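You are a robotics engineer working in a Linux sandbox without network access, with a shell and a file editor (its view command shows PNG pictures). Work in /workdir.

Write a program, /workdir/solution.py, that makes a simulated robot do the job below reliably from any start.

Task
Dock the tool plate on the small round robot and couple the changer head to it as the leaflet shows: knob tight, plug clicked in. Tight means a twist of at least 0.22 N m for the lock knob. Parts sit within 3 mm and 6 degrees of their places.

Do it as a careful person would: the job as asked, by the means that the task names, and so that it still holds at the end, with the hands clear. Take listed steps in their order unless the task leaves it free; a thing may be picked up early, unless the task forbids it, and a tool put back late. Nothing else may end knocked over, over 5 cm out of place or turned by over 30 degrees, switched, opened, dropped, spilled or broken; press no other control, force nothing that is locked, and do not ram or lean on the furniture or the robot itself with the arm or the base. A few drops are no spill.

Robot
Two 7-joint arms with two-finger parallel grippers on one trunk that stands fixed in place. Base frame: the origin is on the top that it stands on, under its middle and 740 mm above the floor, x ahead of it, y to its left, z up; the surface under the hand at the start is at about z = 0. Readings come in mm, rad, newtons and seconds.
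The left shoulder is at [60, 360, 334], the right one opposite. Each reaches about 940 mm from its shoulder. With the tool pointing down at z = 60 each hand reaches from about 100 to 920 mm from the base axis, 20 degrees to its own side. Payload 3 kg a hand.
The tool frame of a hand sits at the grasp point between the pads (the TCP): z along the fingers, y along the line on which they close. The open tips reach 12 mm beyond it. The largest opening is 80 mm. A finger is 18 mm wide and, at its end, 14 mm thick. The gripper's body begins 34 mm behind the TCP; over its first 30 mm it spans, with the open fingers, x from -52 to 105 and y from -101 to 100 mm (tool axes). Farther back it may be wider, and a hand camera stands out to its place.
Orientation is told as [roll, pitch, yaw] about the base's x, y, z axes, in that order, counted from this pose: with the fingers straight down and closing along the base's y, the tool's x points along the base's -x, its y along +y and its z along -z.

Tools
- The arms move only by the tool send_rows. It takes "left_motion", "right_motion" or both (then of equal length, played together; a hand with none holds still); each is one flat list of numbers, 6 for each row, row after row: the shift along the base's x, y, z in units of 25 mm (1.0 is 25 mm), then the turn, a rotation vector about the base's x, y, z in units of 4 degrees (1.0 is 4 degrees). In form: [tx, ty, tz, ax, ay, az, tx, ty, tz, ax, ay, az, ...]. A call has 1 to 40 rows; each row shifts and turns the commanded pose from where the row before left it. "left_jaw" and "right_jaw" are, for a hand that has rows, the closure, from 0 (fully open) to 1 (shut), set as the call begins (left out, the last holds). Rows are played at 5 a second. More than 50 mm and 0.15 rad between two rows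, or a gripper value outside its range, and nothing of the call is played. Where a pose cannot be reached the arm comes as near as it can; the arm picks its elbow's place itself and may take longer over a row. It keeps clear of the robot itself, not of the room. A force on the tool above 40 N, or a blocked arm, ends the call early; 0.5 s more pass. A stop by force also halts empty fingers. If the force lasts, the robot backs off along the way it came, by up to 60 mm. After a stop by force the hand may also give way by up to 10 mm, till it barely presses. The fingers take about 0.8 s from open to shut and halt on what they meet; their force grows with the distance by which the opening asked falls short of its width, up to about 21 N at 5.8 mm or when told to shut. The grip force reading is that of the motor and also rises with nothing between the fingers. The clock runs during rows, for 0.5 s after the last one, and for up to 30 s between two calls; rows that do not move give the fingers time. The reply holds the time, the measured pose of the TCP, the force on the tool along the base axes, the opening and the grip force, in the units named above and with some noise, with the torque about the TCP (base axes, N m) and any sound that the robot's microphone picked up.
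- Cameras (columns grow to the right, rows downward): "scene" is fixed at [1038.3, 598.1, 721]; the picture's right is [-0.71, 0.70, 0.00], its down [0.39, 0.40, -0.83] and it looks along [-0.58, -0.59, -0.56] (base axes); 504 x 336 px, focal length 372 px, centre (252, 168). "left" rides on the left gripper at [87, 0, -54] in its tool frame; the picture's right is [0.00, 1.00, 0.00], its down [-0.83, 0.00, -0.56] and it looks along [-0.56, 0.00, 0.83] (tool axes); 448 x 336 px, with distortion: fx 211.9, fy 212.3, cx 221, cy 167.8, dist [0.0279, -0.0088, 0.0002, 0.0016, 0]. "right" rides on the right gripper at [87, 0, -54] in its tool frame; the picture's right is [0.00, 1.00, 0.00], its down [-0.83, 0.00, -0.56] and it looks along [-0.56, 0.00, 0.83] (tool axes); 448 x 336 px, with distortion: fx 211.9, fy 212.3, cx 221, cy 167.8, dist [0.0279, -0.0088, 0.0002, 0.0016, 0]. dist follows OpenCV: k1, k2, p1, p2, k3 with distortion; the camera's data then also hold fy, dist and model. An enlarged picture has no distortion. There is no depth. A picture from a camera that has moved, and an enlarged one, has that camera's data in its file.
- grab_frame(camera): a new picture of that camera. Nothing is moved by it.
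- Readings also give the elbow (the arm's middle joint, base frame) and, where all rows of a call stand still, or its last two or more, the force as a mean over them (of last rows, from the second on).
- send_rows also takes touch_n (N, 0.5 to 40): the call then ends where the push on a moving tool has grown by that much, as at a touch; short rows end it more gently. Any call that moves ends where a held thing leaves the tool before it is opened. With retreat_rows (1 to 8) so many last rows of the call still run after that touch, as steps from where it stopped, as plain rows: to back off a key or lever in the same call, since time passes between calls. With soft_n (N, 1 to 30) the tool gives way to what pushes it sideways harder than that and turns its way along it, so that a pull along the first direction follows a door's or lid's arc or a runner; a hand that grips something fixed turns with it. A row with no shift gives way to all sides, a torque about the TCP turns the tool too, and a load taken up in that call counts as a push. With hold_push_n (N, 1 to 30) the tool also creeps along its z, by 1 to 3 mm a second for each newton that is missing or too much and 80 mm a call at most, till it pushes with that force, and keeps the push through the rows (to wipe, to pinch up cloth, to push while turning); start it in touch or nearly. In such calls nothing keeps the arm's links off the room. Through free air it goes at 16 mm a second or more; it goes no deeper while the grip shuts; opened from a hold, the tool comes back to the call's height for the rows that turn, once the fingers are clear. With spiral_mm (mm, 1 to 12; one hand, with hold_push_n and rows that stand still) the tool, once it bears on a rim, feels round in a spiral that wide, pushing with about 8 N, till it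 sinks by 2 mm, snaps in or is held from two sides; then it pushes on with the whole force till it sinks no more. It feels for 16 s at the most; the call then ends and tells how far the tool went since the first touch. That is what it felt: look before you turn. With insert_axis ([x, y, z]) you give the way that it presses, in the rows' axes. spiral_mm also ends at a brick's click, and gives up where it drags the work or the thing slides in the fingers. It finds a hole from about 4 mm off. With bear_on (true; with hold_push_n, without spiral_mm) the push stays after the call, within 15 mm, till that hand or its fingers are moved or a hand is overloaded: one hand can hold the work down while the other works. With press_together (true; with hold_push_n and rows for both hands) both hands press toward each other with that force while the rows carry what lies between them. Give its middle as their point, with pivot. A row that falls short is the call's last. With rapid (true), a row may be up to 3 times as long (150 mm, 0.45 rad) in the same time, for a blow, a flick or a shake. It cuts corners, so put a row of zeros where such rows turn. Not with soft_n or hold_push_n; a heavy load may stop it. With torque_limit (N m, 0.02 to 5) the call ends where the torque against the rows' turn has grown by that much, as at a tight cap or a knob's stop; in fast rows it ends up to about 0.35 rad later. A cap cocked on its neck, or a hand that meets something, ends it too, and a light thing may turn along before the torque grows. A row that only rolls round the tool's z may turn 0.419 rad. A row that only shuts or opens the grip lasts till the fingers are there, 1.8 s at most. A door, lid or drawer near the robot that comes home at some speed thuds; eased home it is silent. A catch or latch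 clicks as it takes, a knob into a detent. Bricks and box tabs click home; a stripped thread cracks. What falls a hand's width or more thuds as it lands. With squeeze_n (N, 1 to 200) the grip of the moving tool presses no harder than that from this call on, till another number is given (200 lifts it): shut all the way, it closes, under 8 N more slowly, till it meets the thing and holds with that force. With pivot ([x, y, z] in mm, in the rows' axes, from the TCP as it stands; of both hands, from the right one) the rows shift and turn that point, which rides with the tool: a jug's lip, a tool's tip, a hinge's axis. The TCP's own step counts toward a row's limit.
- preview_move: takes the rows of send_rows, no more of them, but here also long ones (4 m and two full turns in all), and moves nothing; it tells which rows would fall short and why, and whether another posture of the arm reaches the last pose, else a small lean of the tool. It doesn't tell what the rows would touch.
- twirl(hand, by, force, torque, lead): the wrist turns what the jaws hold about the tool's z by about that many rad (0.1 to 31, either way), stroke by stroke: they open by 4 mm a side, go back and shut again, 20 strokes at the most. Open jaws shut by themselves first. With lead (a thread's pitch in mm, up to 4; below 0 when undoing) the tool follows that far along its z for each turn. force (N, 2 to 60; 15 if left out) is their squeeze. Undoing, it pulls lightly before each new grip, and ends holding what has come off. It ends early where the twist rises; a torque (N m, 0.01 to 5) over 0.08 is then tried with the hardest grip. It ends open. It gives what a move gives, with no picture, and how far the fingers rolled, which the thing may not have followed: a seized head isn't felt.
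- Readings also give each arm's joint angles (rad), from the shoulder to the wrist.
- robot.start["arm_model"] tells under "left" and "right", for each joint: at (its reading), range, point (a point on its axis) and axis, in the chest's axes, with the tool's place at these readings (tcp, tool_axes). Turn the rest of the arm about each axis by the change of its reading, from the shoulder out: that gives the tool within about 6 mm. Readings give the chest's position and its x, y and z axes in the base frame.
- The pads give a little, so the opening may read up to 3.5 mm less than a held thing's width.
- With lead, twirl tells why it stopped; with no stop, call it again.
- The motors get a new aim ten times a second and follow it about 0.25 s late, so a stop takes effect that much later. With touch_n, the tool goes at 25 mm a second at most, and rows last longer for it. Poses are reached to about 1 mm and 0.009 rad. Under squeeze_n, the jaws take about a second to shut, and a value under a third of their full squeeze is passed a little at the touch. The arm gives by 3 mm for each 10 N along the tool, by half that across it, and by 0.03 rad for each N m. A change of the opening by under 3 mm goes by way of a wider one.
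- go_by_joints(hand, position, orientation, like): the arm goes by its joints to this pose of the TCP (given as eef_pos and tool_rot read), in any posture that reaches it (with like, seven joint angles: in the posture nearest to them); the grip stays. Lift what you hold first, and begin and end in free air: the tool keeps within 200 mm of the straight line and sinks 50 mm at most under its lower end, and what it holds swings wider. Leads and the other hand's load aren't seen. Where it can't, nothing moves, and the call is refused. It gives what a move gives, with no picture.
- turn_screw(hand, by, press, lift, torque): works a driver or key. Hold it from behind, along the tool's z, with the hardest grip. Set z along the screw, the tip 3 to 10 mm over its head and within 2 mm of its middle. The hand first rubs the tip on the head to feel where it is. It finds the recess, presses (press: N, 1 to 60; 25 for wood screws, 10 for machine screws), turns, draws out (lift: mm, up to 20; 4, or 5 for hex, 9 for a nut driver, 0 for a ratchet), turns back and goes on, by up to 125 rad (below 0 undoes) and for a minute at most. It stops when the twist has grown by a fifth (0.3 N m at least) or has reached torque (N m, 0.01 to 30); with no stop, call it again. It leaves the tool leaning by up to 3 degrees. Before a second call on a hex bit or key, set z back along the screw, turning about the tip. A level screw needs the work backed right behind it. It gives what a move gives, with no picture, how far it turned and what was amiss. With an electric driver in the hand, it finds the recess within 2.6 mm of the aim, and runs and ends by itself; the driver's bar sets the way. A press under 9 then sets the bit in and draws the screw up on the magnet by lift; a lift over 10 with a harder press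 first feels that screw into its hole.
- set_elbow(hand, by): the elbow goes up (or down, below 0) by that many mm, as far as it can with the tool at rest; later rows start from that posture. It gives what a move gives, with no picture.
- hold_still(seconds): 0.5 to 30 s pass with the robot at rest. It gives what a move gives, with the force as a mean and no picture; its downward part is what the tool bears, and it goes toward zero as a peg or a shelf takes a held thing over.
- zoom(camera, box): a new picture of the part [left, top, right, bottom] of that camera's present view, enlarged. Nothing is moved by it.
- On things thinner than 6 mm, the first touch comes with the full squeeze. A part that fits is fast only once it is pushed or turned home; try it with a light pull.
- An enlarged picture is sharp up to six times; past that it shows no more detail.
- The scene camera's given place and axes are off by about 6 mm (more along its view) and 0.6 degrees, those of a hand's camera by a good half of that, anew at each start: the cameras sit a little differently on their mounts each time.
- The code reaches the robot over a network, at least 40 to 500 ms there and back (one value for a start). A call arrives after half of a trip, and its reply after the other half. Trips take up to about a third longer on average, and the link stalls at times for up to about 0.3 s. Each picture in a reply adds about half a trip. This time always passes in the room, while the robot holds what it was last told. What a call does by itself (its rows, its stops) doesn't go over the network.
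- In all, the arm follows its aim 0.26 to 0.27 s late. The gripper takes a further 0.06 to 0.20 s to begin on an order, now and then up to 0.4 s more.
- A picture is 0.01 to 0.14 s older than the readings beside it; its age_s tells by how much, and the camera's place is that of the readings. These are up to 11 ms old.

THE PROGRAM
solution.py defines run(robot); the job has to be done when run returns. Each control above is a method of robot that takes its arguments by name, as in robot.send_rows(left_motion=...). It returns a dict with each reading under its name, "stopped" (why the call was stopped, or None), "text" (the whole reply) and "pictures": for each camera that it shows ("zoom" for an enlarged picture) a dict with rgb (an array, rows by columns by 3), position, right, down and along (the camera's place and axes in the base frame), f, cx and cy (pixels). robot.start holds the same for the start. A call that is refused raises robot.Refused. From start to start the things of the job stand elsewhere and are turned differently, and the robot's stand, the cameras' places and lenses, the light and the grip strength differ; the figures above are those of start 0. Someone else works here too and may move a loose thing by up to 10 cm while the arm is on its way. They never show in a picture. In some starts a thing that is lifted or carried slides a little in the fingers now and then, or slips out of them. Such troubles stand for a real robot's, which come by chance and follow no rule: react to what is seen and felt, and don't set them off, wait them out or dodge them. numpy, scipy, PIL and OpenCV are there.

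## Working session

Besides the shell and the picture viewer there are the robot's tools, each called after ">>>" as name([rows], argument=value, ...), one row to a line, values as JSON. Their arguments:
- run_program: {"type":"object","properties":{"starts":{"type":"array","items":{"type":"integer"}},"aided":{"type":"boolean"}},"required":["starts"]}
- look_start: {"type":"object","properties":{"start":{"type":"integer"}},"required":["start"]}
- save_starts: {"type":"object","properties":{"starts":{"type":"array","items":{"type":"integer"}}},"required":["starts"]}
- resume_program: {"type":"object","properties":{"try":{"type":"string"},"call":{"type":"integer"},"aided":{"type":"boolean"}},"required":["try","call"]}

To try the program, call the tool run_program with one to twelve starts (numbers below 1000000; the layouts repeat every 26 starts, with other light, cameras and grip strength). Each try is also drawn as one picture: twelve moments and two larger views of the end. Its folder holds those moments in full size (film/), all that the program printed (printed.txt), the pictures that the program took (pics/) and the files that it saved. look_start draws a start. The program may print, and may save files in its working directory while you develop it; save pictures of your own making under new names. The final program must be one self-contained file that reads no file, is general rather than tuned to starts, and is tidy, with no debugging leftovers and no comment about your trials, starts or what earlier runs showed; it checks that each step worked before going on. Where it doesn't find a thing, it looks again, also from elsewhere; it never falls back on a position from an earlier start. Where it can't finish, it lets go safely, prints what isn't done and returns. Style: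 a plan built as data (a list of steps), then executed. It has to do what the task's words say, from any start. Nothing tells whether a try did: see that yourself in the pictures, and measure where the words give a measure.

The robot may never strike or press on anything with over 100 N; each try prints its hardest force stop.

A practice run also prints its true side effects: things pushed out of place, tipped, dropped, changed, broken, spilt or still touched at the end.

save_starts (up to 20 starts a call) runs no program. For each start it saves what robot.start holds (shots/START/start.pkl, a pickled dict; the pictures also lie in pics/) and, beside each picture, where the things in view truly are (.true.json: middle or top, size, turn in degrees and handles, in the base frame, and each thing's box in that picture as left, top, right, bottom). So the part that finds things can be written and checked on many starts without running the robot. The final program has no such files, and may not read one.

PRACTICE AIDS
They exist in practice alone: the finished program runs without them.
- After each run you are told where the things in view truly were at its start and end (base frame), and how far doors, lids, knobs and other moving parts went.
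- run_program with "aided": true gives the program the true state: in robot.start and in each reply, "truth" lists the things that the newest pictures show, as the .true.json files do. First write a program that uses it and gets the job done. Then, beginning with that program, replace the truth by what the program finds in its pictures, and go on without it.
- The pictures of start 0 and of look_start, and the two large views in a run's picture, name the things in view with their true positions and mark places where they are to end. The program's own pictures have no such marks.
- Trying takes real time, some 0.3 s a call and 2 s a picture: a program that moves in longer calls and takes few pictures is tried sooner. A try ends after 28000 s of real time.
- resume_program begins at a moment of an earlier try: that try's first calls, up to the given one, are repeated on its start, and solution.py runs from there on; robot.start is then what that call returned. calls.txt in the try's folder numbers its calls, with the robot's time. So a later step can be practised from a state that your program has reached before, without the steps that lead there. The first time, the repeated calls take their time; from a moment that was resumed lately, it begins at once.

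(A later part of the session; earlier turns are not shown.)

```bash
cd /workdir && cat src/3_vision.py
```

```text
# -------------------------------------------------------------------------------------- vision

MOUNT_SLACK = np.array([3, 3, 3, 0.4, 0.4, 0.4])
NEUTRAL = np.array([0.2, -0.16])
HUES = {"blue": (134, 0.4), "green": (-150, 0.2), "gold": (-82, 0.22), "orange": (-49, 0.25), "red": (-5, 0.25),
        "blue ink": (124, 0.12), "orange ink": (-28, 0.14)}


def ramp(values, low, high):
    return np.clip((values - low) / (high - low), 0, 1).astype(np.float32)


def blurred(image, sigma):
    return cv2.GaussianBlur(image, (0, 0), sigma)


class Camera:
    """A camera, with what has been learnt of it: its mount's error, and the table's tint in its pictures."""

    def __init__(self, robot, name):
        picture = robot.start["pictures"][name]
        self.robot, self.name = robot, name
        self.size = np.array(picture["rgb"].shape[1::-1])
        self.focal, self.centre = picture["f"], np.array([picture["cx"], picture["cy"]])
        self.mount, self.bias, self.tint = np.zeros(6), np.zeros(3), np.zeros(2)
        self.learn_tint(View(picture, self))

    def learn_tint(self, view):
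        """The table is the commonest bluish thing in a wide picture."""
        chroma = view.chroma.reshape(-1, 2) + self.tint
        bluish = chroma[chroma[:, 1] - chroma[:, 0] > 0.2]
        if len(bluish) > 0.04 * len(chroma):
            self.tint = np.median(bluish, axis=0)
            for _ in range(4):
                self.tint = np.median(chroma[length(chroma - self.tint) < 0.08], axis=0)

    def take(self, middle=None, zoom=1.0, hand=None):
        """An enlarged picture, which is free of distortion."""
        half = self.size / 2 / np.clip(zoom, 1.02, 5)
        middle = np.clip(self.size / 2 if middle is None else middle, half, self.size - half)
        frame = [int(round(value)) for value in (*(middle - half), *(middle + half))]
        return View(self.robot.zoom(camera=self.name, box=frame)["pictures"]["zoom"], self, hand)


class View:
    """A picture, its camera, and the hand that the camera rides on."""

    def __init__(self, picture, camera, hand=None):
        self.rgb = np.asarray(picture["rgb"], np.float32)
        self.size = np.array(self.rgb.shape[1::-1])
        self.camera, self.hand, self.maps = camera, hand, {}
        self.given = np.eye(4)
        axes = np.array([picture["right"], picture["down"], picture["along"]], float).T
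        self.given[:3, :3] = Rotation.from_matrix(axes).as_matrix()
        self.given[:3, 3] = picture["position"] + camera.bias
        self.focal = np.array([picture["f"], picture.get("fy", picture["f"])], float)
        self.centre = np.array([picture["cx"], picture["cy"]], float) - 0.5

    def halved(self):
        if "halved" not in self.maps:
            half = self.maps["halved"] = copy.copy(self)
            half.rgb, half.maps = cv2.pyrDown(self.rgb), {}
            half.size, half.focal, half.centre = np.array(half.rgb.shape[1::-1]), self.focal / 2, self.centre / 2
        return self.maps["halved"]

    @property
    def chroma(self):
        """Log ratios of red and blue to green, less the table's."""
        logs = np.log(blurred(self.rgb, 0.7) + 4)
        return logs[..., [0, 2]] - logs[..., [1]] - self.camera.tint

    def colour(self, name):
        """For each pixel, from 0 to 1, how well it fits a colour."""
        if name not in self.maps:
            chroma = self.chroma
            tinge = chroma - NEUTRAL
            if name in HUES:
                hue, least = HUES[name]
                fit = ramp(length(tinge), least - 0.07, least + 0.05) * ramp(np.abs(wrapped(heading(tinge) - hue)), 26, 14)
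            elif name == "not gold":
                fit = 1 - self.colour("gold")
            elif name == "table":
                fit = ramp(length(chroma), 0.12, 0.06)
            elif name == "print":
                fit = ramp(blurred(self.edge_maps().max(0) * self.colour("white"), 5), 0.2, 0.55)
            elif name in ("steel", "black"):
                fit = ramp(length(chroma - NEUTRAL / 2), 0.32, 0.2)
            else:
                fit = ramp(length(tinge), 0.19, 0.11)
            self.maps[name] = fit
        return self.maps[name]

    def oddness(self, span):
        """How far each pixel stands out from the table within some pixels of it."""
        light = np.log(blurred(self.rgb.mean(2), 0.8) + 8)
        usual = cv2.medianBlur((light * 44).astype(np.uint8), 2 * int(span) + 1) / 44 + 0.01
        return np.maximum(ramp(np.abs(light - usual), 0.05, 0.25), 1 - self.colour("table"))

    def edge_maps(self):
        """For eight directions, how clearly an edge crosses each pixel or its neighbours."""
        if "edges" not in self.maps:
            smooth = blurred(self.rgb, 0.7)
            dx, dy = (cv2.Sobel(smooth, cv2.CV_32F, *order) / 8 for order in ((1, 0), (0, 1)))
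            xx, yy, xy = (dx * dx).sum(2), (dy * dy).sum(2), (dx * dy).sum(2)
            strength = ramp(np.sqrt(xx + yy) / (smooth.mean(2) + 25), 0.012, 0.05)
            angle = np.arctan2(2 * xy, xx - yy) / 2
            maps = [strength * ramp(np.abs(np.cos(angle - k * np.pi / 8)), 0.75, 0.96) for k in range(8)]
            self.maps["edges"] = np.array([(cv2.dilate(each, None) + blurred(each, 1)) / 2 for each in maps])
        return self.maps["edges"]

    @property
    def pose(self):
        return self.given @ nudge(self.camera.mount)

    @property
    def eye(self):
        return self.pose[:3, 3]

    def project(self, points, camera=None):
        camera = self.pose if camera is None else camera
        local = (points - camera[:3, 3]) @ camera[:3, :3]
        return self.centre + self.focal * local[..., :2] / np.maximum(local[..., 2:], 1e-3)

    def at_height(self, pixels, z):
        """Where the rays through these pixels meet a level."""
        flat = (np.asarray(pixels, float) - self.centre) / self.focal
        rays = np.concatenate([flat, np.ones_like(flat[..., :1])], -1) @ self.pose[:3, :3].T
        return self.eye + rays * (z - self.eye[2]) / np.minimum(rays[..., 2:], -1e-3)

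    def scale(self, point):
        """Pixels for each mm at that point."""
        return self.focal[0] / max((point - self.eye) @ self.pose[:3, 2], 1)

    def shows(self, points, others=()):
        pixels, eye = self.project(points), self.eye
        seen = ((pixels > 2) & (pixels < self.size - 3)).all(1)
        for other in [*others, *([self.hand] if self.hand else [])]:
            seen[seen] = ~other.hides(points[seen], eye)
        return seen


def outline(thing, view, others=()):
    """The edge points that a view should show: in the thing's frame, as pixels, with their normals."""
    edges = thing.shape.edges
    eye = moved(inverse(thing.pose), view.eye)
    sight = unit(eye - edges[:, :3])
    first, second = ((edges[:, i:i + 3] * sight).sum(1) for i in (6, 9))
    bend = (edges[:, 6:9] * edges[:, 9:]).sum(1)
    creased = (np.minimum(first, second) > 0) & ((bend < 0.5) | (bend > 0.99999))
    edges = edges[(first * second < 0) | creased]
    edges = edges[view.shows(moved(thing.pose, edges[:, :3]), [thing, *others])]
    pixels = view.project(moved(thing.pose, edges[:, :3]))
    along = unit(view.project(moved(thing.pose, edges[:, :3] + 0.05 * edges[:, 3:6])) - pixels)
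    return edges[:, :3], pixels, along[:, ::-1] * (1, -1)


def patches(thing, view, others=()):
    """For each of a thing's colours, pixels at which a view should show it."""
    faces, colours = thing.shape.faces, thing.shape.colours
    facing = (faces[:, 3:] * unit(moved(inverse(thing.pose), view.eye) - faces[:, :3])).sum(1) > 0.35
    facing &= (faces[:, 5] > 0.7) | np.isin(colours, ("grey", "black"), invert=True)
    result = {}
    for colour in sorted(set(colours[facing]) - {""}):
        points = moved(thing.pose, faces[facing & (colours == colour), :3])
        points = points[::len(points) // 50 + 1]
        points = points[view.shows(points, [thing, *others])]
        if len(points) > 3:
            result[colour] = view.project(points)
    return result


def surround(thing, view, others=()):
    """Pixels just outside a thing, where the table should show if the thing stands on it."""
    hull = cv2.convexHull(view.project(moved(thing.pose, thing.shape.corners)).astype(np.float32))[:, 0]
    hull = np.r_[hull, hull[:1]]
    run = np.r_[0, np.cumsum(length(np.diff(hull, axis=0)))]
    pixels = np.stack([np.interp(np.linspace(0, run[-1], 40, endpoint=False), run, each) for each in hull.T], 1)
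    pixels += 5.5 * unit(pixels - pixels.mean(0))
    return pixels[view.shows(view.at_height(pixels, 0), others)]


def colour_score(thing, view, others=()):
    fits = [sample(view.colour(colour), pixels[None]).mean() for colour, pixels in patches(thing, view, others).items()]
    return float(np.mean(fits)) if fits else 0.0


def sample(image, pixels):
    pixels = pixels.astype(np.float32)
    return cv2.remap(image, pixels[..., 0], pixels[..., 1], cv2.INTER_LINEAR, borderMode=cv2.BORDER_REPLICATE)


def nearest_edges(view, pixels, normals, reach):
    """For each pixel: the distance along its normal to the clearest edge nearby, and how clear that is."""
    steps = np.arange(-reach - 2, reach + 2.01, 0.5)
    profile = sample(view.rgb, pixels[:, None] + steps[:, None] * normals[:, None])
    slope = length(gaussian_filter1d(profile, 1.6, axis=1, order=1))[:, 3:-3]
    steps = steps[3:-3]
    before, here, after = slope[:, :-2], slope[:, 1:-1], slope[:, 2:]
    peaks = np.where((here >= before) & (here > after), here, 0)
    best = (np.sqrt(peaks) * np.exp(-0.7 * (steps[1:-1] / reach) ** 2)).argmax(1)
    before, peak, after = (values[np.arange(len(best)), best] for values in (before, peaks, after))
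    fraction = np.clip(0.25 * (before - after) / np.minimum(before - 2 * peak + after, -1e-6), -0.25, 0.25)
    contrast = peak / (profile.mean((1, 2)) + 25)
    return steps[best + 1] + fraction, np.clip((contrast - 0.006) / 0.02, 0, 1)


def refine(thing, views, slack, others=(), axes=None, reaches=(5, 3, 2), mount_slack=np.zeros(6)):
    """Fit a thing's edges to pictures. Its score is the share of edges found where they should be.

    `slack` tells how far it may shift along and turn about `axes` (the base's if left out);
    `mount_slack` does the same for the camera's mount, which is then corrected too.
    """
    frame = np.eye(4) if axes is None else axes.copy()
    frame[:3, 3] = thing.middle
    before, after = frame, inverse(frame) @ thing.pose
    slack = np.r_[slack, mount_slack].astype(float)
    free, values, mount = slack > 0, np.zeros(12), views[0].camera.mount.copy()
    for reach in reaches:
        current, matches = thing.at(before @ nudge(values[:6]) @ after), []
        for view in views:
            points, pixels, normals = outline(current, view, others)
            if len(points):
                shifts, weights = nearest_edges(view, pixels, normals, reach)
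                matches.append((view, points, pixels + shifts[:, None] * normals, normals, weights))
        if sum(len(match[1]) for match in matches) < 12:
            return Thing(thing.name, thing.pose, thing.shape)

        def misses():
            placed, shift = before @ nudge(values[:6]) @ after, values[6:] if free[6:].any() else None
            return np.concatenate([
                ((view.project(moved(placed, points), None if shift is None else view.given @ nudge(mount + shift))
                  - found) * normals).sum(1) for view, points, found, normals, _ in matches])

        def residuals(guess):
            values[free] = guess
            miss = misses() / (reach / 4)
            return np.r_[np.sqrt(weights * np.log1p(miss ** 2)) * np.sign(miss), 2 * guess / slack[free]]

        weights = np.concatenate([match[4] for match in matches])
        values[free] = least_squares(residuals, values[free] + 1e-3, x_scale=slack[free], max_nfev=12,
                                     diff_step=None).x
        if free[6:].any():
            views[0].camera.mount[:] = mount + values[6:]
    score = float(np.mean(weights * np.exp(-0.5 * misses() ** 2)))
    return Thing(thing.name, before @ nudge(values[:6]) @ after, thing.shape, score)


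def slide(thing, view, radius, others=()):
    """Slide a thing over its level, by up to about that radius, to where its edges and colours fit best."""
    while view.scale(thing.middle) * min(thing.shape.radius, 70) > 42:
        view = view.halved()
    points, pixels, normals = outline(thing, view, others)
    colours = patches(thing, view, others)
    if len(pixels) < 12 or not colours:
        return Thing(thing.name, thing.pose, thing.shape)
    anchor = moved(thing.pose, points.mean(0))
    reach = int(np.clip(radius * view.scale(anchor), 2, 24))

    def gathered(maps, layers, at):
        padded = np.pad(maps, ((0, 0), (reach, reach), (reach, reach)))
        windows = sliding_window_view(padded, (2 * reach + 1,) * 2, axis=(1, 2))
        return windows[layers, at[:, 1].round().astype(int), at[:, 0].round().astype(int)].mean(0)

    fit = gathered(view.edge_maps(), (heading(normals) / 22.5).round().astype(int) % 8, pixels)
    fit = fit * (0.15 + np.mean([gathered(view.colour(name)[None], 0, at) for name, at in colours.items()], axis=0))
    around = surround(thing, view) if abs(thing.skin[:, 2].min()) < 11 else []
    if len(around):
        fit *= 0.2 + 0.8 * gathered(view.colour("table")[None], 0, around)
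    best = np.array(np.unravel_index(fit.argmax(), fit.shape))[::-1] - reach
    shift = view.at_height(view.project(anchor) + best, anchor[2]) - anchor
    return Thing(thing.name, pose(shift) @ thing.pose, thing.shape, float(fit.max()))


def judged(thing, view, others=(), slack=None):
    """Fit a thing that stands on a level to a picture, and score it by its edges and colours."""
    symmetric = thing.name in ROUND_PARTS and upright(thing)
    reach = max(2.5, view.scale(thing.middle) * min(thing.shape.radius, 70) / 12)
    thing = refine(thing, [view], slack or [4, 4, 0, 0, 0, 0 if symmetric else 6], others, reaches=(reach, reach / 2 + 1, 2))
    thing.score *= 0.2 + 0.8 * colour_score(thing, view, others)
    around = surround(thing, view, others) if abs(thing.skin[:, 2].min()) < 11 else []
    if len(around):
        thing.score *= ramp(sample(view.colour("table"), around[None]).mean(), -0.1, 0.7)
    return thing


def fit_in_hand(part, view, tool):
    """Fit a held part to a picture: as it was gripped or, if that fits clearly better, slid or swung."""
    spin = 0 if part.name in ROUND_PARTS else 1.5
    best = refine(part, [view], [1.5, 0.5, 0.4, 0.4, 1, spin], axes=tool, reaches=(7, 4, 2))
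    coarse = view.halved()
    guesses = [part.at(tool @ pose((0, 0, sunk), pitch=swing) @ inverse(tool) @ part.pose)
               for sunk in (-3, 0, 3, 6, 10, 14) for swing in (0, -7, 7, -15, 15, -25, 25)]
    guesses = sorted((slide(guess, coarse, 9) for guess in guesses), key=lambda each: -each.score)
    for guess in guesses[:3]:
        guess = refine(guess, [view], [3, 1, 3, 0.5, 5, 2 * spin], axes=tool, reaches=(7, 4, 2))
        sideways = abs(moved(inverse(tool), guess.middle)[1] - moved(inverse(tool), part.middle)[1])
        if guess.score > best.score + 0.08 and sideways < 3:
            best = guess
    return best


def visible_share(thing, view, others=()):
    return view.shows(thing.skin, others).mean()


def seeds(view, solid, count):
    """Pixels at which a blob of a solid's colour and size stands out, the clearest first."""
    span = np.sort(np.ptp(solid.corners, axis=0))[1]
    while span * view.scale(view.at_height(view.size / 2, 0)) > 20:
        view = view.halved()
    span *= view.scale(view.at_height(view.size / 2, 0))
    image = view.oddness(2 * span + 2) if solid.colour == "steel" else view.colour(solid.colour)
    blob = blurred(image, 0.3 * span + 0.3) - (1.6 if solid.colour == "steel" else 0.8) * blurred(image, 1.3 * span + 1)
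    peaks = np.argwhere((blob == cv2.dilate(blob, np.ones((int(span) | 1,) * 2))) & (blob > 0.08))
    peaks = peaks[np.argsort(-blob[tuple(peaks.T)])][:count, ::-1]
    return [(view, peak) for peak in peaks]


def rest_poses(name, fallen):
    """The ways in which a thing can rest on a level: standing, or after a fall."""
    if fallen:
        turns = [pose(yaw=yaw, pitch=90) for yaw in range(0, 360, 12)] if name in ROUND_PARTS else []
    elif name in ROUND_PARTS:
        turns = [pose()]
    else:
        turns = [pose(yaw=yaw) for yaw in range(0, 180 if name == "holder" else 360, 9)]
    return [pose(-moved(turn, SHAPES[name].corners)[:, 2].min() * UP) @ turn for turn in turns]


def search(name, view, others=(), fallen=False):
    """Things of this kind that a picture seems to show, the likeliest first."""
    shape, found = SHAPES[name], []
    solid = max(shape.solids, key=lambda each: (each.colour in HUES, bool(each.colour), each.hull.volume))
    for level_view, pixel in seeds(view, solid, 3 if solid.colour in HUES else 7):
        guesses = []
        for rest in rest_poses(name, fallen):
            anchor = moved(rest, solid.corners.mean(0))
            if not guesses:
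                level = level_under(level_view, pixel, anchor[2], others)
                spot = level_view.at_height(pixel, level + anchor[2])
                if length(spot[:2]) > 1300 or not view.shows(spot[None], others)[0]:
                    break
            guesses.append(slide(Thing(name, pose(spot - anchor) @ rest), view, 0.3 * shape.radius + 8))
        for guess in sorted(guesses, key=lambda each: -each.score)[:2]:
            if guess.score > 0.15:
                thing = judged(guess, view, others)
                clash = any(other.distance(thing.skin).min() < -6 or other.distance(thing.middle) < 3 for other in others)
                if not clash and visible_share(thing, view, others) > 0.55:
                    found.append(thing)
    return sorted(found, key=lambda each: -each.score)


def level_under(view, pixel, height, others):
    """The height of the surface that bears what is seen at a pixel: the table, or a flat top on it."""
    for other in others:
        if other.name in ("round robot", "holder"):
            top = other.skin[:, 2].max()
            if other.distance(view.at_height(pixel, top + height) - (height + 2) * UP) < 0:
                return top
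    return 0.0


def table_region(view):
    """The outlines, as pixels, of the large table-coloured areas."""
    mask = cv2.morphologyEx((view.colour("table") > 0.5).astype(np.uint8), cv2.MORPH_OPEN, np.ones((5, 5)))
    outlines = cv2.findContours(mask, cv2.RETR_LIST, cv2.CHAIN_APPROX_NONE)[0]
    return [each for each in outlines if cv2.contourArea(each) > 0.015 * mask.size]


def find_drum(view):
    """Where the round robot's body stands in a wide picture, whichever way it faces."""
    table = view.at_height(np.vstack(table_region(view))[:, 0], 0)[:, :2]
    low, high = np.maximum(table.min(0), -1100), np.minimum(table.max(0), 1100)
    places = [np.array([x, y, 0]) for x in np.arange(low[0], high[0], 80) for y in np.arange(low[1], high[1], 80)]
    guesses = [Thing("drum", pose(place)) for place in places]
    guesses = [slide(guess, view, 50) for guess in guesses if visible_share(guess, view) > 0.7]
    guesses = sorted(guesses, key=lambda each: -each.score)[:4]
    return max((judged(guess, view, slack=[10, 10, 0, 0, 0, 0]) for guess in guesses), key=lambda each: each.score)


def ring_pixels(centre, view):
    """Where a picture shows the middles of the two rings on the round robot that stands near a place."""
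    steps = np.arange(-100, 100, 0.5)
    grid = centre + np.dstack([*np.meshgrid(steps, steps), np.full((len(steps),) * 2, 100)])
    radii = np.hypot(*np.mgrid[-40:41, -40:41]) / 2
    band = np.exp(-0.5 * ((radii - 13.5) / 1.2) ** 2)
    stencil = band / band.sum() - (radii < 20) / (radii < 20).sum()
    matches = [cv2.filter2D(sample(view.colour(ring.colour), view.project(grid)), -1, stencil) for ring in RINGS]
    middles = np.array([grid.reshape(-1, 3)[match.argmax()] for match in matches])
    clear = min(match.max() for match in matches) > 0.2 and abs(length(middles[1] - middles[0]) - 76) < 7
    return view.project(middles) if clear else None


def find_rings(centre, view):
    """The round robot, if a picture shows its rings."""
    pixels = ring_pixels(centre, view)
    if pixels is None:
        return None
    blue, orange = view.at_height(pixels, 100)
    return Thing("round robot", pose((blue + orange) / 2 - 100 * UP, heading(orange - blue)))


def tune_camera(rings, views):
    """Correct a hand camera's mount until its pictures of the round robot agree. Returns the round robot."""
    sightings = [(view, ring_pixels(rings.pose[:3, 3], view)) for view in views]
    sightings = [(view, pixels) for view, pixels in sightings if pixels is not None]
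    if len(sightings) < 4:
        raise Trouble("too few pictures show the rings")

    def placed(values):
        return rings.pose @ pose((values[0], values[1], 0), values[2])

    def residuals(values):
        middles = moved(placed(values), [ring.centre for ring in RINGS])
        misses = [view.project(middles, view.given @ nudge(values[3:])) - pixels for view, pixels in sightings]
        return np.r_[np.ravel(misses), 0.5 * values[3:] / MOUNT_SLACK]

    values = least_squares(residuals, np.full(9, 1e-3), loss="soft_l1").x
    views[0].camera.mount[:] = values[3:]
    return refine(rings.at(placed(values)), views, [1, 1, 0, 0, 0, 0.5], reaches=(3, 2), mount_slack=MOUNT_SLACK / 2)


def leaflet_guesses(view):
    """Poses at which the leaflet's foot runs along a straight border of the table's colour."""
    guesses = []
    for border in table_region(view):
        corners = view.at_height(cv2.approxPolyDP(border, 2.0, True)[:, 0], 0)
        for first, second in zip(corners, np.roll(corners, 1, axis=0)):
            if 70 < length(second - first) < 470:
                for start, end in ((first, second), (second, first)):
                    turn = pose(yaw=heading(end - start))
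                    guesses += [pose(start - moved(turn, (-210, -95, 0))) @ turn,
                                pose(end - moved(turn, (210, -95, 0))) @ turn]
    return [Thing("leaflet", guess) for guess in guesses if length(guess[:2, 3]) < 1300]


def leaflet_support(leaflet, view, others):
    """How much of a leaflet's outline a picture shows against the table, with print inside it."""
    _, pixels, normals = outline(leaflet, view, others)
    faces = moved(leaflet.pose, leaflet.shape.faces[::5, :3])
    faces = faces[view.shows(faces, others)]
    if len(pixels) < 5 or len(faces) < 5:
        return 0.0
    outward = 4 * normals * np.sign(((pixels - view.project(leaflet.middle)) * normals).sum(1))[:, None]
    table, inside = view.colour("table"), view.project(faces)[None]
    border = (sample(table, (pixels + outward)[None]) - 2 * sample(table, (pixels - outward)[None])).sum()
    return float(border + (0.5 * sample(view.colour("print"), inside) - sample(table, inside) - 0.15).sum())


def find_leaflet(views, others):
    guesses = [guess for view in views for guess in leaflet_guesses(view)]
    for _ in range(2):
        for guess in guesses:
            guess.score = sum(leaflet_support(guess, view, others) for view in views)
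        guesses = sorted(guesses, key=lambda each: -each.score)[:4]
        best = guesses[0] if guesses and guesses[0].score > 20 else None
        guesses += [refine(guess, views, [15, 15, 0, 0, 0, 4], others, reaches=(8, 4)) for guess in guesses]
    return best
```

```bash
cd /workdir && cat src/4_arm.py src/5_plan.py
```

```text
# ---------------------------------------------------------------------------------------- arms

LINK_RADII = np.array([75] * 4 + [65] * 4 + [55] * 3)
HAND_BALLS = np.array([[0, 0, -20, 55], [0, 62, -70, 50], [0, -62, -70, 50], [90, 0, -65, 30]])
BALL_RADII = np.r_[LINK_RADII, HAND_BALLS[:, 3]]


class Arm:
    """One arm with its hand and camera: what it can reach, where it is, and its motions."""

    def __init__(self, robot, side, readings):
        self.robot, self.side, self.readings = robot, side, readings
        self.camera = Camera(robot, side)
        model, chest = robot.start["arm_model"][side], np.eye(4)
        chest[:3] = np.c_[np.transpose(readings["chest axes"]), readings["chest position"]]
        self.zero, self.limits = np.array(model["at"]), np.array(model["range"])
        self.points, self.axes = moved(chest, model["point"]), unit(np.array(model["axis"]) @ chest[:3, :3].T)
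        self.tool_at_zero = np.eye(4)
        self.tool_at_zero[:3] = chest[:3] @ np.r_[np.c_[np.transpose(model["tool_axes"]), model["tcp"]], [[0, 0, 0, 1]]]
        self.shoulder = self.points[0]
        self.roll_sign = np.sign(self.chain(self.zero[None])[1][0, 6] @ -self.tool_at_zero[:3, 2])
        self.aim = self.tool

    # What the readings tell.

    @property
    def tool(self):
        roll, pitch, yaw = np.degrees(self.readings[self.side + "_tool_rot"])
        return pose(self.readings[self.side + "_eef_pos"] + self.camera.bias, yaw, pitch, roll) @ TOOL_DOWN

    @property
    def joints(self):
        return np.array(self.readings[self.side + "_joint angles"])

    @property
    def state(self):
        return self.unwound(state_of(self.tool), self.joints[6])

    @property
    def opening(self):
        return self.readings[self.side + "_gripper_width"]

    # Kinematics.

    def azimuth(self, states):
        return heading(states[..., :2] - self.shoulder[:2])

    def unwound(self, states, wrist=None):
        """The same states, with the yaw that lies nearest to the wrist's angle (or its mid range)."""
        states = np.array(states, float)
        wrist = self.limits[6].mean() if wrist is None else wrist
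        near = self.azimuth(states) + self.roll_sign * np.degrees(wrist)
        states[..., 3] = near + wrapped(states[..., 3] - near)
        return states

    def chain(self, joints):
        """For rows of joint angles: a point on each joint's axis, the axes, and the tool's pose."""
        total, points, axes = np.tile(np.eye(4), (len(joints), 1, 1)), [], []
        for point, axis, change in zip(self.points, self.axes, (joints - self.zero).T):
            points.append(total[:, :3, :3] @ point + total[:, :3, 3])
            axes.append(total[:, :3, :3] @ axis)
            link = np.tile(np.eye(4), (len(joints), 1, 1))
            link[:, :3, :3] = Rotation.from_rotvec(change[:, None] * axis).as_matrix()
            link[:, :3, 3] = point - link[:, :3, :3] @ point
            total = total @ link
        return np.stack(points, 1), np.stack(axes, 1), total @ self.tool_at_zero

    def solve(self, states):
        """Joint angles for hand states, elbow up, and whether each state is reached."""
        goals, joints = tool_poses(states), np.tile([0, 0.2, 0, 2.0, 0, 0.9, 0], (len(states), 1))
        joints[:, 0] = np.radians(self.azimuth(states)) * np.sign(self.axes[0, 2])
        joints[:, 6] = np.radians(states[:, 3] - self.azimuth(states)) * self.roll_sign
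        for turn in range(24):
            joints = np.clip(joints, self.limits[:, 0], self.limits[:, 1])
            points, axes, tools = self.chain(joints)
            twist = Rotation.from_matrix(goals[:, :3, :3] @ tools[:, :3, :3].transpose(0, 2, 1)).as_rotvec()
            error = np.c_[(goals[:, :3, 3] - tools[:, :3, 3]) / 300, twist]
            jacobian = np.concatenate([np.cross(axes, tools[:, None, :3, 3] - points) / 300, axes], 2)
            jacobian[:, 2] *= 0.15
            gain = np.linalg.solve(jacobian.transpose(0, 2, 1) @ jacobian + 0.002 * np.eye(6), error[..., None])
            step = (jacobian @ gain)[..., 0] * [1, 1, 0.15, 1, 1, 1, 1]
            joints = joints + step / np.maximum(1, 2 * np.abs(step).max(1, keepdims=True))
        return joints, length(error) < 0.005

    def balls(self, joints):
        """Centres of balls (see BALL_RADII) that fill the links and the hand."""
        points, _, tools = self.chain(np.reshape(joints, (-1, 7)))
        shoulder, elbow, wrist = points[:, 1], points[:, 3], points[:, 4]
        centres = [shoulder + (elbow - shoulder) * share for share in (0, 0.33, 0.67, 1)]
        centres += [elbow + (wrist - elbow) * share for share in (0.25, 0.5, 0.75, 1)]
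        in_tool = [(0, 0, -260), (0, 0, -205), (0, 0, -150), *HAND_BALLS[:, :3]]
        return np.stack(centres + [tools[:, :3, :3] @ point + tools[:, :3, 3] for point in np.array(in_tool)], 1)

    def silhouette(self):
        """Points round the arm as it stands now."""
        return np.vstack([centre + circle(radius, 0, 12) for centre, radius in zip(self.balls(self.joints)[0], BALL_RADII)])

    # Motions.

    def call(self, control, **arguments):
        reply = getattr(self.robot, control)(**arguments)
        self.readings.update(reply)
        return reply

    def rows(self, states):
        """The rows that take the commanded pose through these states."""
        poses = np.r_[self.aim[None], tool_poses(states)]
        twists = Rotation.from_matrix(poses[1:, :3, :3] @ poses[:-1, :3, :3].transpose(0, 2, 1)).as_rotvec()
        return np.c_[np.diff(poses[:, :3, 3], axis=0) / 25, np.degrees(twists) / 4].ravel().tolist()

    def trust_readings(self, share):
        """Bring the remembered command closer to the measured pose."""
        gap = inverse(self.aim) @ self.tool
        twist = Rotation.from_matrix(gap[:3, :3]).as_rotvec(degrees=True)
        self.aim = self.aim @ nudge(share * np.r_[gap[:3, 3], twist])

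    def play(self, states, opening=None, **options):
        """Send one row for each state. Returns the last reply."""
        if opening is not None:
            options[self.side + "_jaw"] = float(np.clip(1 - opening / 80, 0, 1))
        for first in range(0, len(states), 40):
            part = states[first:first + 40]
            reply = self.call("send_rows", **{self.side + "_motion": self.rows(part)}, **options)
            self.aim = tool_poses(part[-1])[0]
            astray = length(self.aim[:3, 3] - self.tool[:3, 3]) > 8
            self.trust_readings(1.0 if reply["stopped"] or astray or "hold_push_n" in options else 0.3)
            if reply["stopped"] or astray:
                break
        return reply

    @property
    def commanded(self):
        return self.unwound(state_of(self.aim), self.joints[6])

    def glide(self, goal, step=30.0, **options):
        """Go straight to a state nearby."""
        start, goal = self.commanded, np.array(goal, float)
        goal[3] = start[3] + wrapped(goal[3] - start[3])
        return self.play(spaced([start, goal], step)[1:], **options)

    def shift(self, offset, step=30.0, **options):
        return self.glide(self.commanded + np.r_[offset, 0, 0], step, **options)

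    def settle(self, goal, tolerance=0.5):
        """Go to a state nearby and work off the error that remains across the table."""
        for _ in range(5):
            self.glide(goal, 12)
            if length(self.state[:2] - goal[:2]) < tolerance:
                break
            self.trust_readings(0.7)

    def set_opening(self, opening):
        return self.play([self.commanded] * 3, opening)

    def can_play(self, states):
        """Whether the robot itself expects to reach all of these states."""
        states = states[np.unique(np.linspace(0, len(states) - 1, 38).astype(int))]
        return "fall short" not in self.robot.preview_move(**{self.side + "_motion": self.rows(states)})["text"]

    def set_bias(self, bias):
        """Shift what this arm reads, so that both arms agree on where things are."""
        self.camera.bias = self.camera.bias + bias
        self.aim = pose(bias) @ self.aim

    # Pictures.

    def look_at_pixel(self, pixel, zoom):
        return self.camera.take(pixel, zoom, Thing("hand", self.tool, hand_shape(round(self.opening), False)))

    def look(self, point=None, radius=None):
        """The camera's whole picture, or one enlarged to show that radius round a point."""
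        if point is None:
            return self.look_at_pixel(None, 1)
        local = moved(inverse(self.tool @ CAMERA_IN_TOOL), point)
        pixel = self.camera.centre + self.camera.focal * local[:2] / local[2]
        return self.look_at_pixel(pixel, self.camera.size[1] / 2 / (self.camera.focal * radius / local[2]))


def spaced(states, step):
    """States along straight lines through the given ones, at most `step` mm and a like angle apart."""
    result = [np.array(states[0], float)]
    for start, end in zip(states, states[1:]):
        change = np.subtract(end, start)
        count = int(np.ceil(max(length(change[:3]) / step, length(change[3:]) / min(7.5, step / 2), 1e-6)))
        result += [start + change * (i + 1) / count for i in range(count)]
    return np.array(result)


# ------------------------------------------------------------------------------------ planning

@dataclass(frozen=True)
class Grip:
    """A way to hold a part: its width there, and how far above its foot the fingertips end."""
    width: float
    tips: float
    any_yaw: bool = True
    most_lean: float = 70
    cost: float = 0

    @property
    def opening(self):
        return self.width + 20


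GRIPS = {
    "blue post": [Grip(20, 16), Grip(10, 38.5, cost=25)],
    "orange post": [Grip(20, 16), Grip(7, 38.5, cost=25)],
    "plate": [Grip(8, 24, most_lean=26), Grip(54, 9.5, any_yaw=False, cost=15)],
    "pin": [Grip(12, 15.5)],
    "head": [Grip(54, 4, any_yaw=False)],
    "knob": [Grip(35, 3)],
    "plug": [Grip(18, 15)],
}
YAWS = np.arange(0, 360, 15)
PITCH_TIERS = ((0,), (15, -15, 25, -25), (5, -5, 10, -10, 35, 45))
FINGER_TIP = np.array([9, 0, 12])
HOVER = 55
DETOUR = 70
OVERHANG = 15
ARM_GAP = 35


@dataclass(order=True)
class Choice:
    """A hand state for an arm, with what goes with it."""
    cost: float
    arm: Arm = field(compare=False)
    state: np.ndarray = field(compare=False)
    grip: Grip = field(default=None, compare=False)
    direct: bool = field(default=True, compare=False)
    shift: np.ndarray = field(default=None, compare=False)
    slack: np.ndarray = field(default=None, compare=False)


def ranked(costs, arm, states, **details):
    return sorted(Choice(cost, arm, state, **details) for cost, state in zip(costs, states) if np.isfinite(cost))


def raised(states, height):
    return np.asarray(states, float) + [0, 0, height, 0, 0]


def in_hand(part, tool):
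    """The part as it lies in the tool's frame. A round part is spun about its axis to face the fingers."""
    held = inverse(tool) @ part.pose
    if part.name in ROUND_PARTS:
        across = unit(np.cross((0, 1, 0), held[:3, 2]))
        held[:3, :2] = np.c_[across, np.cross(held[:3, 2], across)]
    return part.at(held)


def lean(held):
    """The angle between a held part's axis and the hand's."""
    return angle_between(held.pose[:3, 2], -UP)


def grasp_states(part, grip, pitches):
    """Hand states from which the fingers close on a part."""
    axis = part.pose[:3, 2]
    if grip.any_yaw and abs(axis[2]) > 0.7:
        yaws = YAWS
    else:
        yaws = heading(axis if grip.any_yaw else part.pose[:3, 0]) + np.array([0, 180])
    states = np.array([[0, 0, 0, yaw, pitch] for yaw in yaws for pitch in pitches], float)
    tools = tool_poses(states)[:, :3, :3]
    along, down = (np.abs(vector @ tools) @ FINGER_TIP for vector in (axis, UP))
    states[:, :3] = moved(part.pose, (grip.tips + along)[:, None] * UP)
    states[:, 2] = np.maximum(states[:, 2], part.skin[:, 2].min() + down + 2)
    return states[-tools[:, :, 2] @ axis > np.cos(np.radians(grip.most_lean))]


class World:
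    """What stands where, and which hand states and paths keep clear of it."""

    def __init__(self, arms):
        self.arms, self.things = arms, {}
        self.fixtures = [Thing("mast", pose())] + [Thing("arm base", pose(arm.shoulder * (1, 1, 0))) for arm in arms]
        self.table = self.known_free = np.zeros((0, 2))
        self.note_free(np.vstack([arm.silhouette() for arm in arms] + [thing.skin for thing in self.fixtures]))

    def others(self, *skip):
        return [thing for key, thing in self.things.items() if key not in skip] + self.fixtures

    def note_free(self, points):
        """No wall stands between points that lie inside the room."""
        self.known_free = hull_of(self.known_free, points[:, :2])

    def beyond(self, points, *areas):
        """How far points lie outside the outline of some areas."""
        sides = ConvexHull(np.vstack(areas)).equations
        return (points[..., :2] @ sides[:, :2].T + sides[:, 2]).max(-1)

    def overhang(self, balls):
        """How far postures reach past the table's edge, where a wall may stand."""
        return np.maximum((self.beyond(balls, self.table, self.known_free) + BALL_RADII).max(1), 0)

    def rate(self, arm, states, opening, skip=(), held=None, margin=2.5, most_overhang=np.inf):
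        """A cost for each hand state: infinite if out of reach or closer to something than the margin."""
        joints, reached = arm.solve(states)
        slack = np.minimum(joints - arm.limits[:, 0], arm.limits[:, 1] - joints) - [0, 0, 0, 0.04, 0, 0, 0.06]
        slack = np.c_[slack, joints[:, 3] - 0.5]
        balls, tools, hand = arm.balls(joints), tool_poses(states), hand_shape(round(opening))
        overhang = self.overhang(balls)
        cost = 30 * np.maximum(0.35 - slack, 0).sum(1) + 0.4 * overhang
        cost[~reached | (slack.min(1) < 0.03) | (overhang > most_overhang)] = np.inf
        others = self.others(*skip)
        points = np.vstack([thing.skin for thing in others])
        not_own = length(points[:, :2] - arm.shoulder[:2]) > 190
        margins = np.broadcast_to(margin, len(states))
        for i in np.flatnonzero(np.isfinite(cost)):
            back, tool = inverse(tools[i]), tools[i]
            near = moved(back, points[length(points - moved(tool, (0, 0, -60))) < 175])
            gap = min(hand.distance(near).min(initial=50),
                      (hand.distance(moved(back, balls[i, :3])) - LINK_RADII[:3]).min(),
                      (cdist(balls[i, 3:11], points[not_own]).min(1) - LINK_RADII[3:]).min())
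            if held is not None:
                gap = min(gap, held.distance(near).min(initial=50), moved(tool, held.skin)[:, 2].min())
            floor = moved(tool, hand.corners)[:, 2].min()
            cost[i] += np.inf if gap < margins[i] or floor < 1.2 else 0.03 * max(25 - gap, 0) ** 2
        return cost

    def rate_descent(self, arm, states, opening, skip=()):
        """As rate, for states that are entered from straight above."""
        cost = self.rate(arm, states, opening, skip)
        usable = np.isfinite(cost)
        if usable.any():
            cost[usable] += 0.5 * self.rate(arm, raised(states[usable], HOVER), opening, skip)
        return cost

    def effort(self, arm, states, active):
        """A small cost for the way to these states, for waking the other arm, and for crowding it."""
        change, crossing = states - arm.state, np.maximum(-np.sign(arm.shoulder[1]) * states[:, 1], 0)
        return 0.004 * length(change[:, :3]) + 0.012 * np.abs(change[:, 3]) + 8 * (arm is not active) + 0.07 * crossing

    def placings(self, arm, key, held, grip, seat):
        """Ways to put a held part at a pose, the cheapest first."""
        seats = [seat @ pose(yaw=yaw) for yaw in (YAWS if held.name in ROUND_PARTS else [0])]
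        states = arm.unwound([state_of(each @ inverse(held.pose)) for each in seats])
        off_centre = np.abs(states[:, 3] - arm.azimuth(states) - arm.roll_sign * np.degrees(arm.limits[6].mean()))
        return ranked(self.rate_descent(arm, states, grip.width + 12, [key]) + 0.015 * off_centre, arm, states)

    def grasps(self, key, seat, active, most_lean=90):
        """Ways to grip a part, counting what it then costs to seat it or to set it down in between."""
        part, choices, endings = self.things[key], [], {}
        for pitches in PITCH_TIERS:
            for grip, arm in itertools.product(GRIPS[part.name], self.arms):
                states = arm.unwound(grasp_states(part, grip, pitches))
                if not len(states) or (choices and min(choices).cost < grip.cost + 15):
                    continue
                cost = self.rate_descent(arm, states, grip.opening, [key]) + grip.cost
                cost += self.effort(arm, states, active) + 0.45 * np.abs(states[:, 4])
                for choice in ranked(cost, arm, states, grip=grip)[:12]:
                    held = in_hand(part, tool_poses(choice.state)[0])
                    kind = (arm.side, grip, *(held.pose[:3, :3].round(1).ravel() + 0.0))
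                    if kind not in endings:
                        placings = self.placings(arm, key, held, grip, seat) if lean(held) < most_lean else []
                        endings[kind] = placings[0].cost if placings else np.inf
                    choice.direct = endings[kind] < DETOUR
                    choice.cost += 0.1 * lean(held) + min(endings[kind], DETOUR)
                    choices.append(choice)
            if choices and min(choices).cost < 30:
                break
        return sorted(choices)

    def free_places(self, key):
        """Poses on the open table where a part could be set down, the roomiest first."""
        part, centre = self.things[key], self.things["round robot"].pose[:3, 3]
        points = np.vstack([thing.skin for thing in self.others(key)])
        places = np.array([centre * (1, 1, 0) + radius * direction(yaw) for radius in (230, 290, 350) for yaw in YAWS])
        room = np.minimum(cdist(places[:, :2], points[:, :2]).min(1), -self.beyond(places, self.table))
        order = np.argsort(0.05 * length(places - part.pose[:3, 3]) - np.minimum(room, 130))
        return [pose(places[i], heading(places[i] - centre) + yaw) for i in order if room[i] > part.shape.radius + 25
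                for yaw in ([0] if part.name in ROUND_PARTS else [0, 180])]

    def with_thing_at(self, key, new_pose):
        """A copy of the world in which one thing stands elsewhere."""
        world = copy.copy(self)
        world.things = {**self.things, key: self.things[key].at(new_pose)}
        return world

    def pushes(self, key, seat, active):
        """Ways to slide a flat part, with shut fingers on a flat side, to where it can be gripped."""
        part, choices = self.things[key], []
        points = np.vstack([thing.skin for thing in self.others(key)])
        for way in np.array([(0, 1, 0), (0, -1, 0), (-1, 0, 0)]):
            forward, behind, ends = part.pose[:3, :3] @ way, (part.shape.corners @ way).min(), []
            for distance in (35, 55, 80, 110, 140):
                after = self.with_thing_at(key, pose(distance * forward) @ part.pose)
                there = after.things[key]
                if there.distance(points).min() < 12 or self.beyond(there.skin, self.table).max() > -30:
                    break
                ends += [(grasp.cost + 0.1 * distance, distance) for grasp in after.grasps(key, seat, active)[:1]]
            for arm, gap in itertools.product(self.arms if ends else (), (17, 23, 30)):
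                states = arm.unwound([[*(part.pose[:3, 3] + (behind - gap) * forward + z * UP), heading(forward) + yaw, pitch]
                                      for z in (18, 24) for yaw in (0, 90, 180, 270) for pitch in range(-28, 36, 7)])
                cost = self.rate_descent(arm, states, 0) + self.effort(arm, states, active) + 0.2 * np.abs(states[:, 4])
                states, cost = states[np.isfinite(cost)], cost[np.isfinite(cost)]
                for end_cost, distance in ends if len(states) else ():
                    shift = (distance + gap - 14) * forward
                    way_cost = np.max([self.rate_descent(arm, states + np.r_[share * shift, 0, 0], 0, [key])
                                       for share in (0.33, 0.67, 1)], axis=0)
                    choices += ranked(cost + way_cost + end_cost, arm, states, shift=shift, slack=(gap - 12) * forward)
        return sorted(choices)

    def viewpoints(self, arms, active, target, distance, skip=(), yaws=YAWS[::2], pitches=(0, -15, 20)):
        """Hand states from which the camera sees a point unhindered, above and beside the fingers."""
        choices = []
        for arm in arms:
            states = np.array([[0, 0, 0, yaw, pitch] for yaw in yaws for pitch in pitches], float)
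            cameras = tool_poses(states) @ CAMERA_IN_TOOL
            eyes = target - distance * cameras[:, :3, :3] @ unit(np.array([0, -0.25, 1]))
            states[:, :3] = eyes - cameras[:, :3, 3]
            states = arm.unwound(states)
            cost = self.rate(arm, states, 80, margin=20, most_overhang=OVERHANG)
            cost += self.effort(arm, states, active) + 0.15 * np.abs(states[:, 4])
            spots = target + circle(25, 8, 6)
            for total, state, eye in zip(cost, states, eyes):
                if np.isfinite(total):
                    hidden = np.any([thing.hides(spots, eye) for thing in self.others(*skip)], axis=0)
                    choices.append(Choice(total + 60 * hidden.mean(), arm, state))
        return sorted(choices)

    def routes(self, arm, goal, opening, skip=(), held=None):
        """Clear paths to a state, one state for each row: the low and straight ones first."""
        start, goal, found = arm.commanded, np.array(goal, float), []
        paths = [[start, goal]]
        most_overhang = self.overhang(arm.balls(arm.solve(np.array([start, goal]))[0])).max() + OVERHANG
        for height, eased in itertools.product((max(start[2], goal[2]), 170, 240, 320, 410), (False, True)):
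            if height >= max(start[2], goal[2]) - (60 if height > 400 else 0):
                ends = [self.eased(arm, state) if eased else state.copy() for state in (start, goal)]
                ends[0][2] = ends[1][2] = height
                paths += [[start, *ends, goal], [start, *self.arc(arm, *ends), goal]]
        for path in paths:
            states = spaced(path, 35 if held else 45)
            from_ends = np.minimum(length(states[:, :2] - start[:2]), length(states[:, :2] - goal[:2]))
            cost = self.rate(arm, states[1:], opening, skip, held, np.clip(2 + from_ends[1:] / 3, 2, 22), most_overhang)
            if np.isfinite(cost).all():
                found.append((cost.max() + 0.3 * len(states), states[1:]))
                if cost.max() < max(cost[0], cost[-1]) + 4:
                    break
        return [states for _, states in sorted(found, key=lambda pair: pair[0])]

    @staticmethod
    def eased(arm, state):
        """A state in the same direction from the shoulder, at a comfortable reach."""
        reach = np.clip(length(state[:2] - arm.shoulder[:2]), 390, 660)
        return np.r_[(arm.shoulder + reach * direction(arm.azimuth(state)))[:2], state[2:4], 0]

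    @staticmethod
    def arc(arm, start, end):
        """States from one to another, swinging round the shoulder."""
        polar = [np.r_[length(state[:2] - arm.shoulder[:2]), arm.azimuth(state), state[2:]] for state in (start, end)]
        return [np.r_[(arm.shoulder + each[0] * direction(each[1]))[:2], each[2:]] for each in np.linspace(*polar, 5)]

    @staticmethod
    def gap_between(first_balls, second_balls):
        """For each posture of the first arm, its least distance from any posture of the second."""
        gaps = length(first_balls[:, None, :, None] - second_balls[None, :, None])
        return (gaps - BALL_RADII[:, None] - BALL_RADII).min((1, 2, 3))

    def parkings(self, arm, needed, wanted):
        """States in which an idle arm leaves room for postures that the other one needs, and may want later."""
        states = np.array([[*(arm.shoulder + reach * direction(azimuth))[:2], z, azimuth + twist, 0]
                           for reach in (290, 380) for azimuth in range(-90, 91, 10) for z in (330, 470)
                           for twist in (0, 90, -90)])
        balls = arm.balls(arm.solve(states)[0])
        gap = self.gap_between(balls, needed)
        states, balls, gap = (values[gap > ARM_GAP + 5] for values in (states, balls, gap))
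        if not len(states):
            return []
        cost = self.rate(arm, states, arm.opening, margin=25, most_overhang=OVERHANG) + self.effort(arm, states, arm)
        cost += 0.15 * np.maximum(130 - gap, 0) + 0.15 * np.maximum(130 - self.gap_between(balls, wanted), 0)
        return ranked(cost, arm, states)
```

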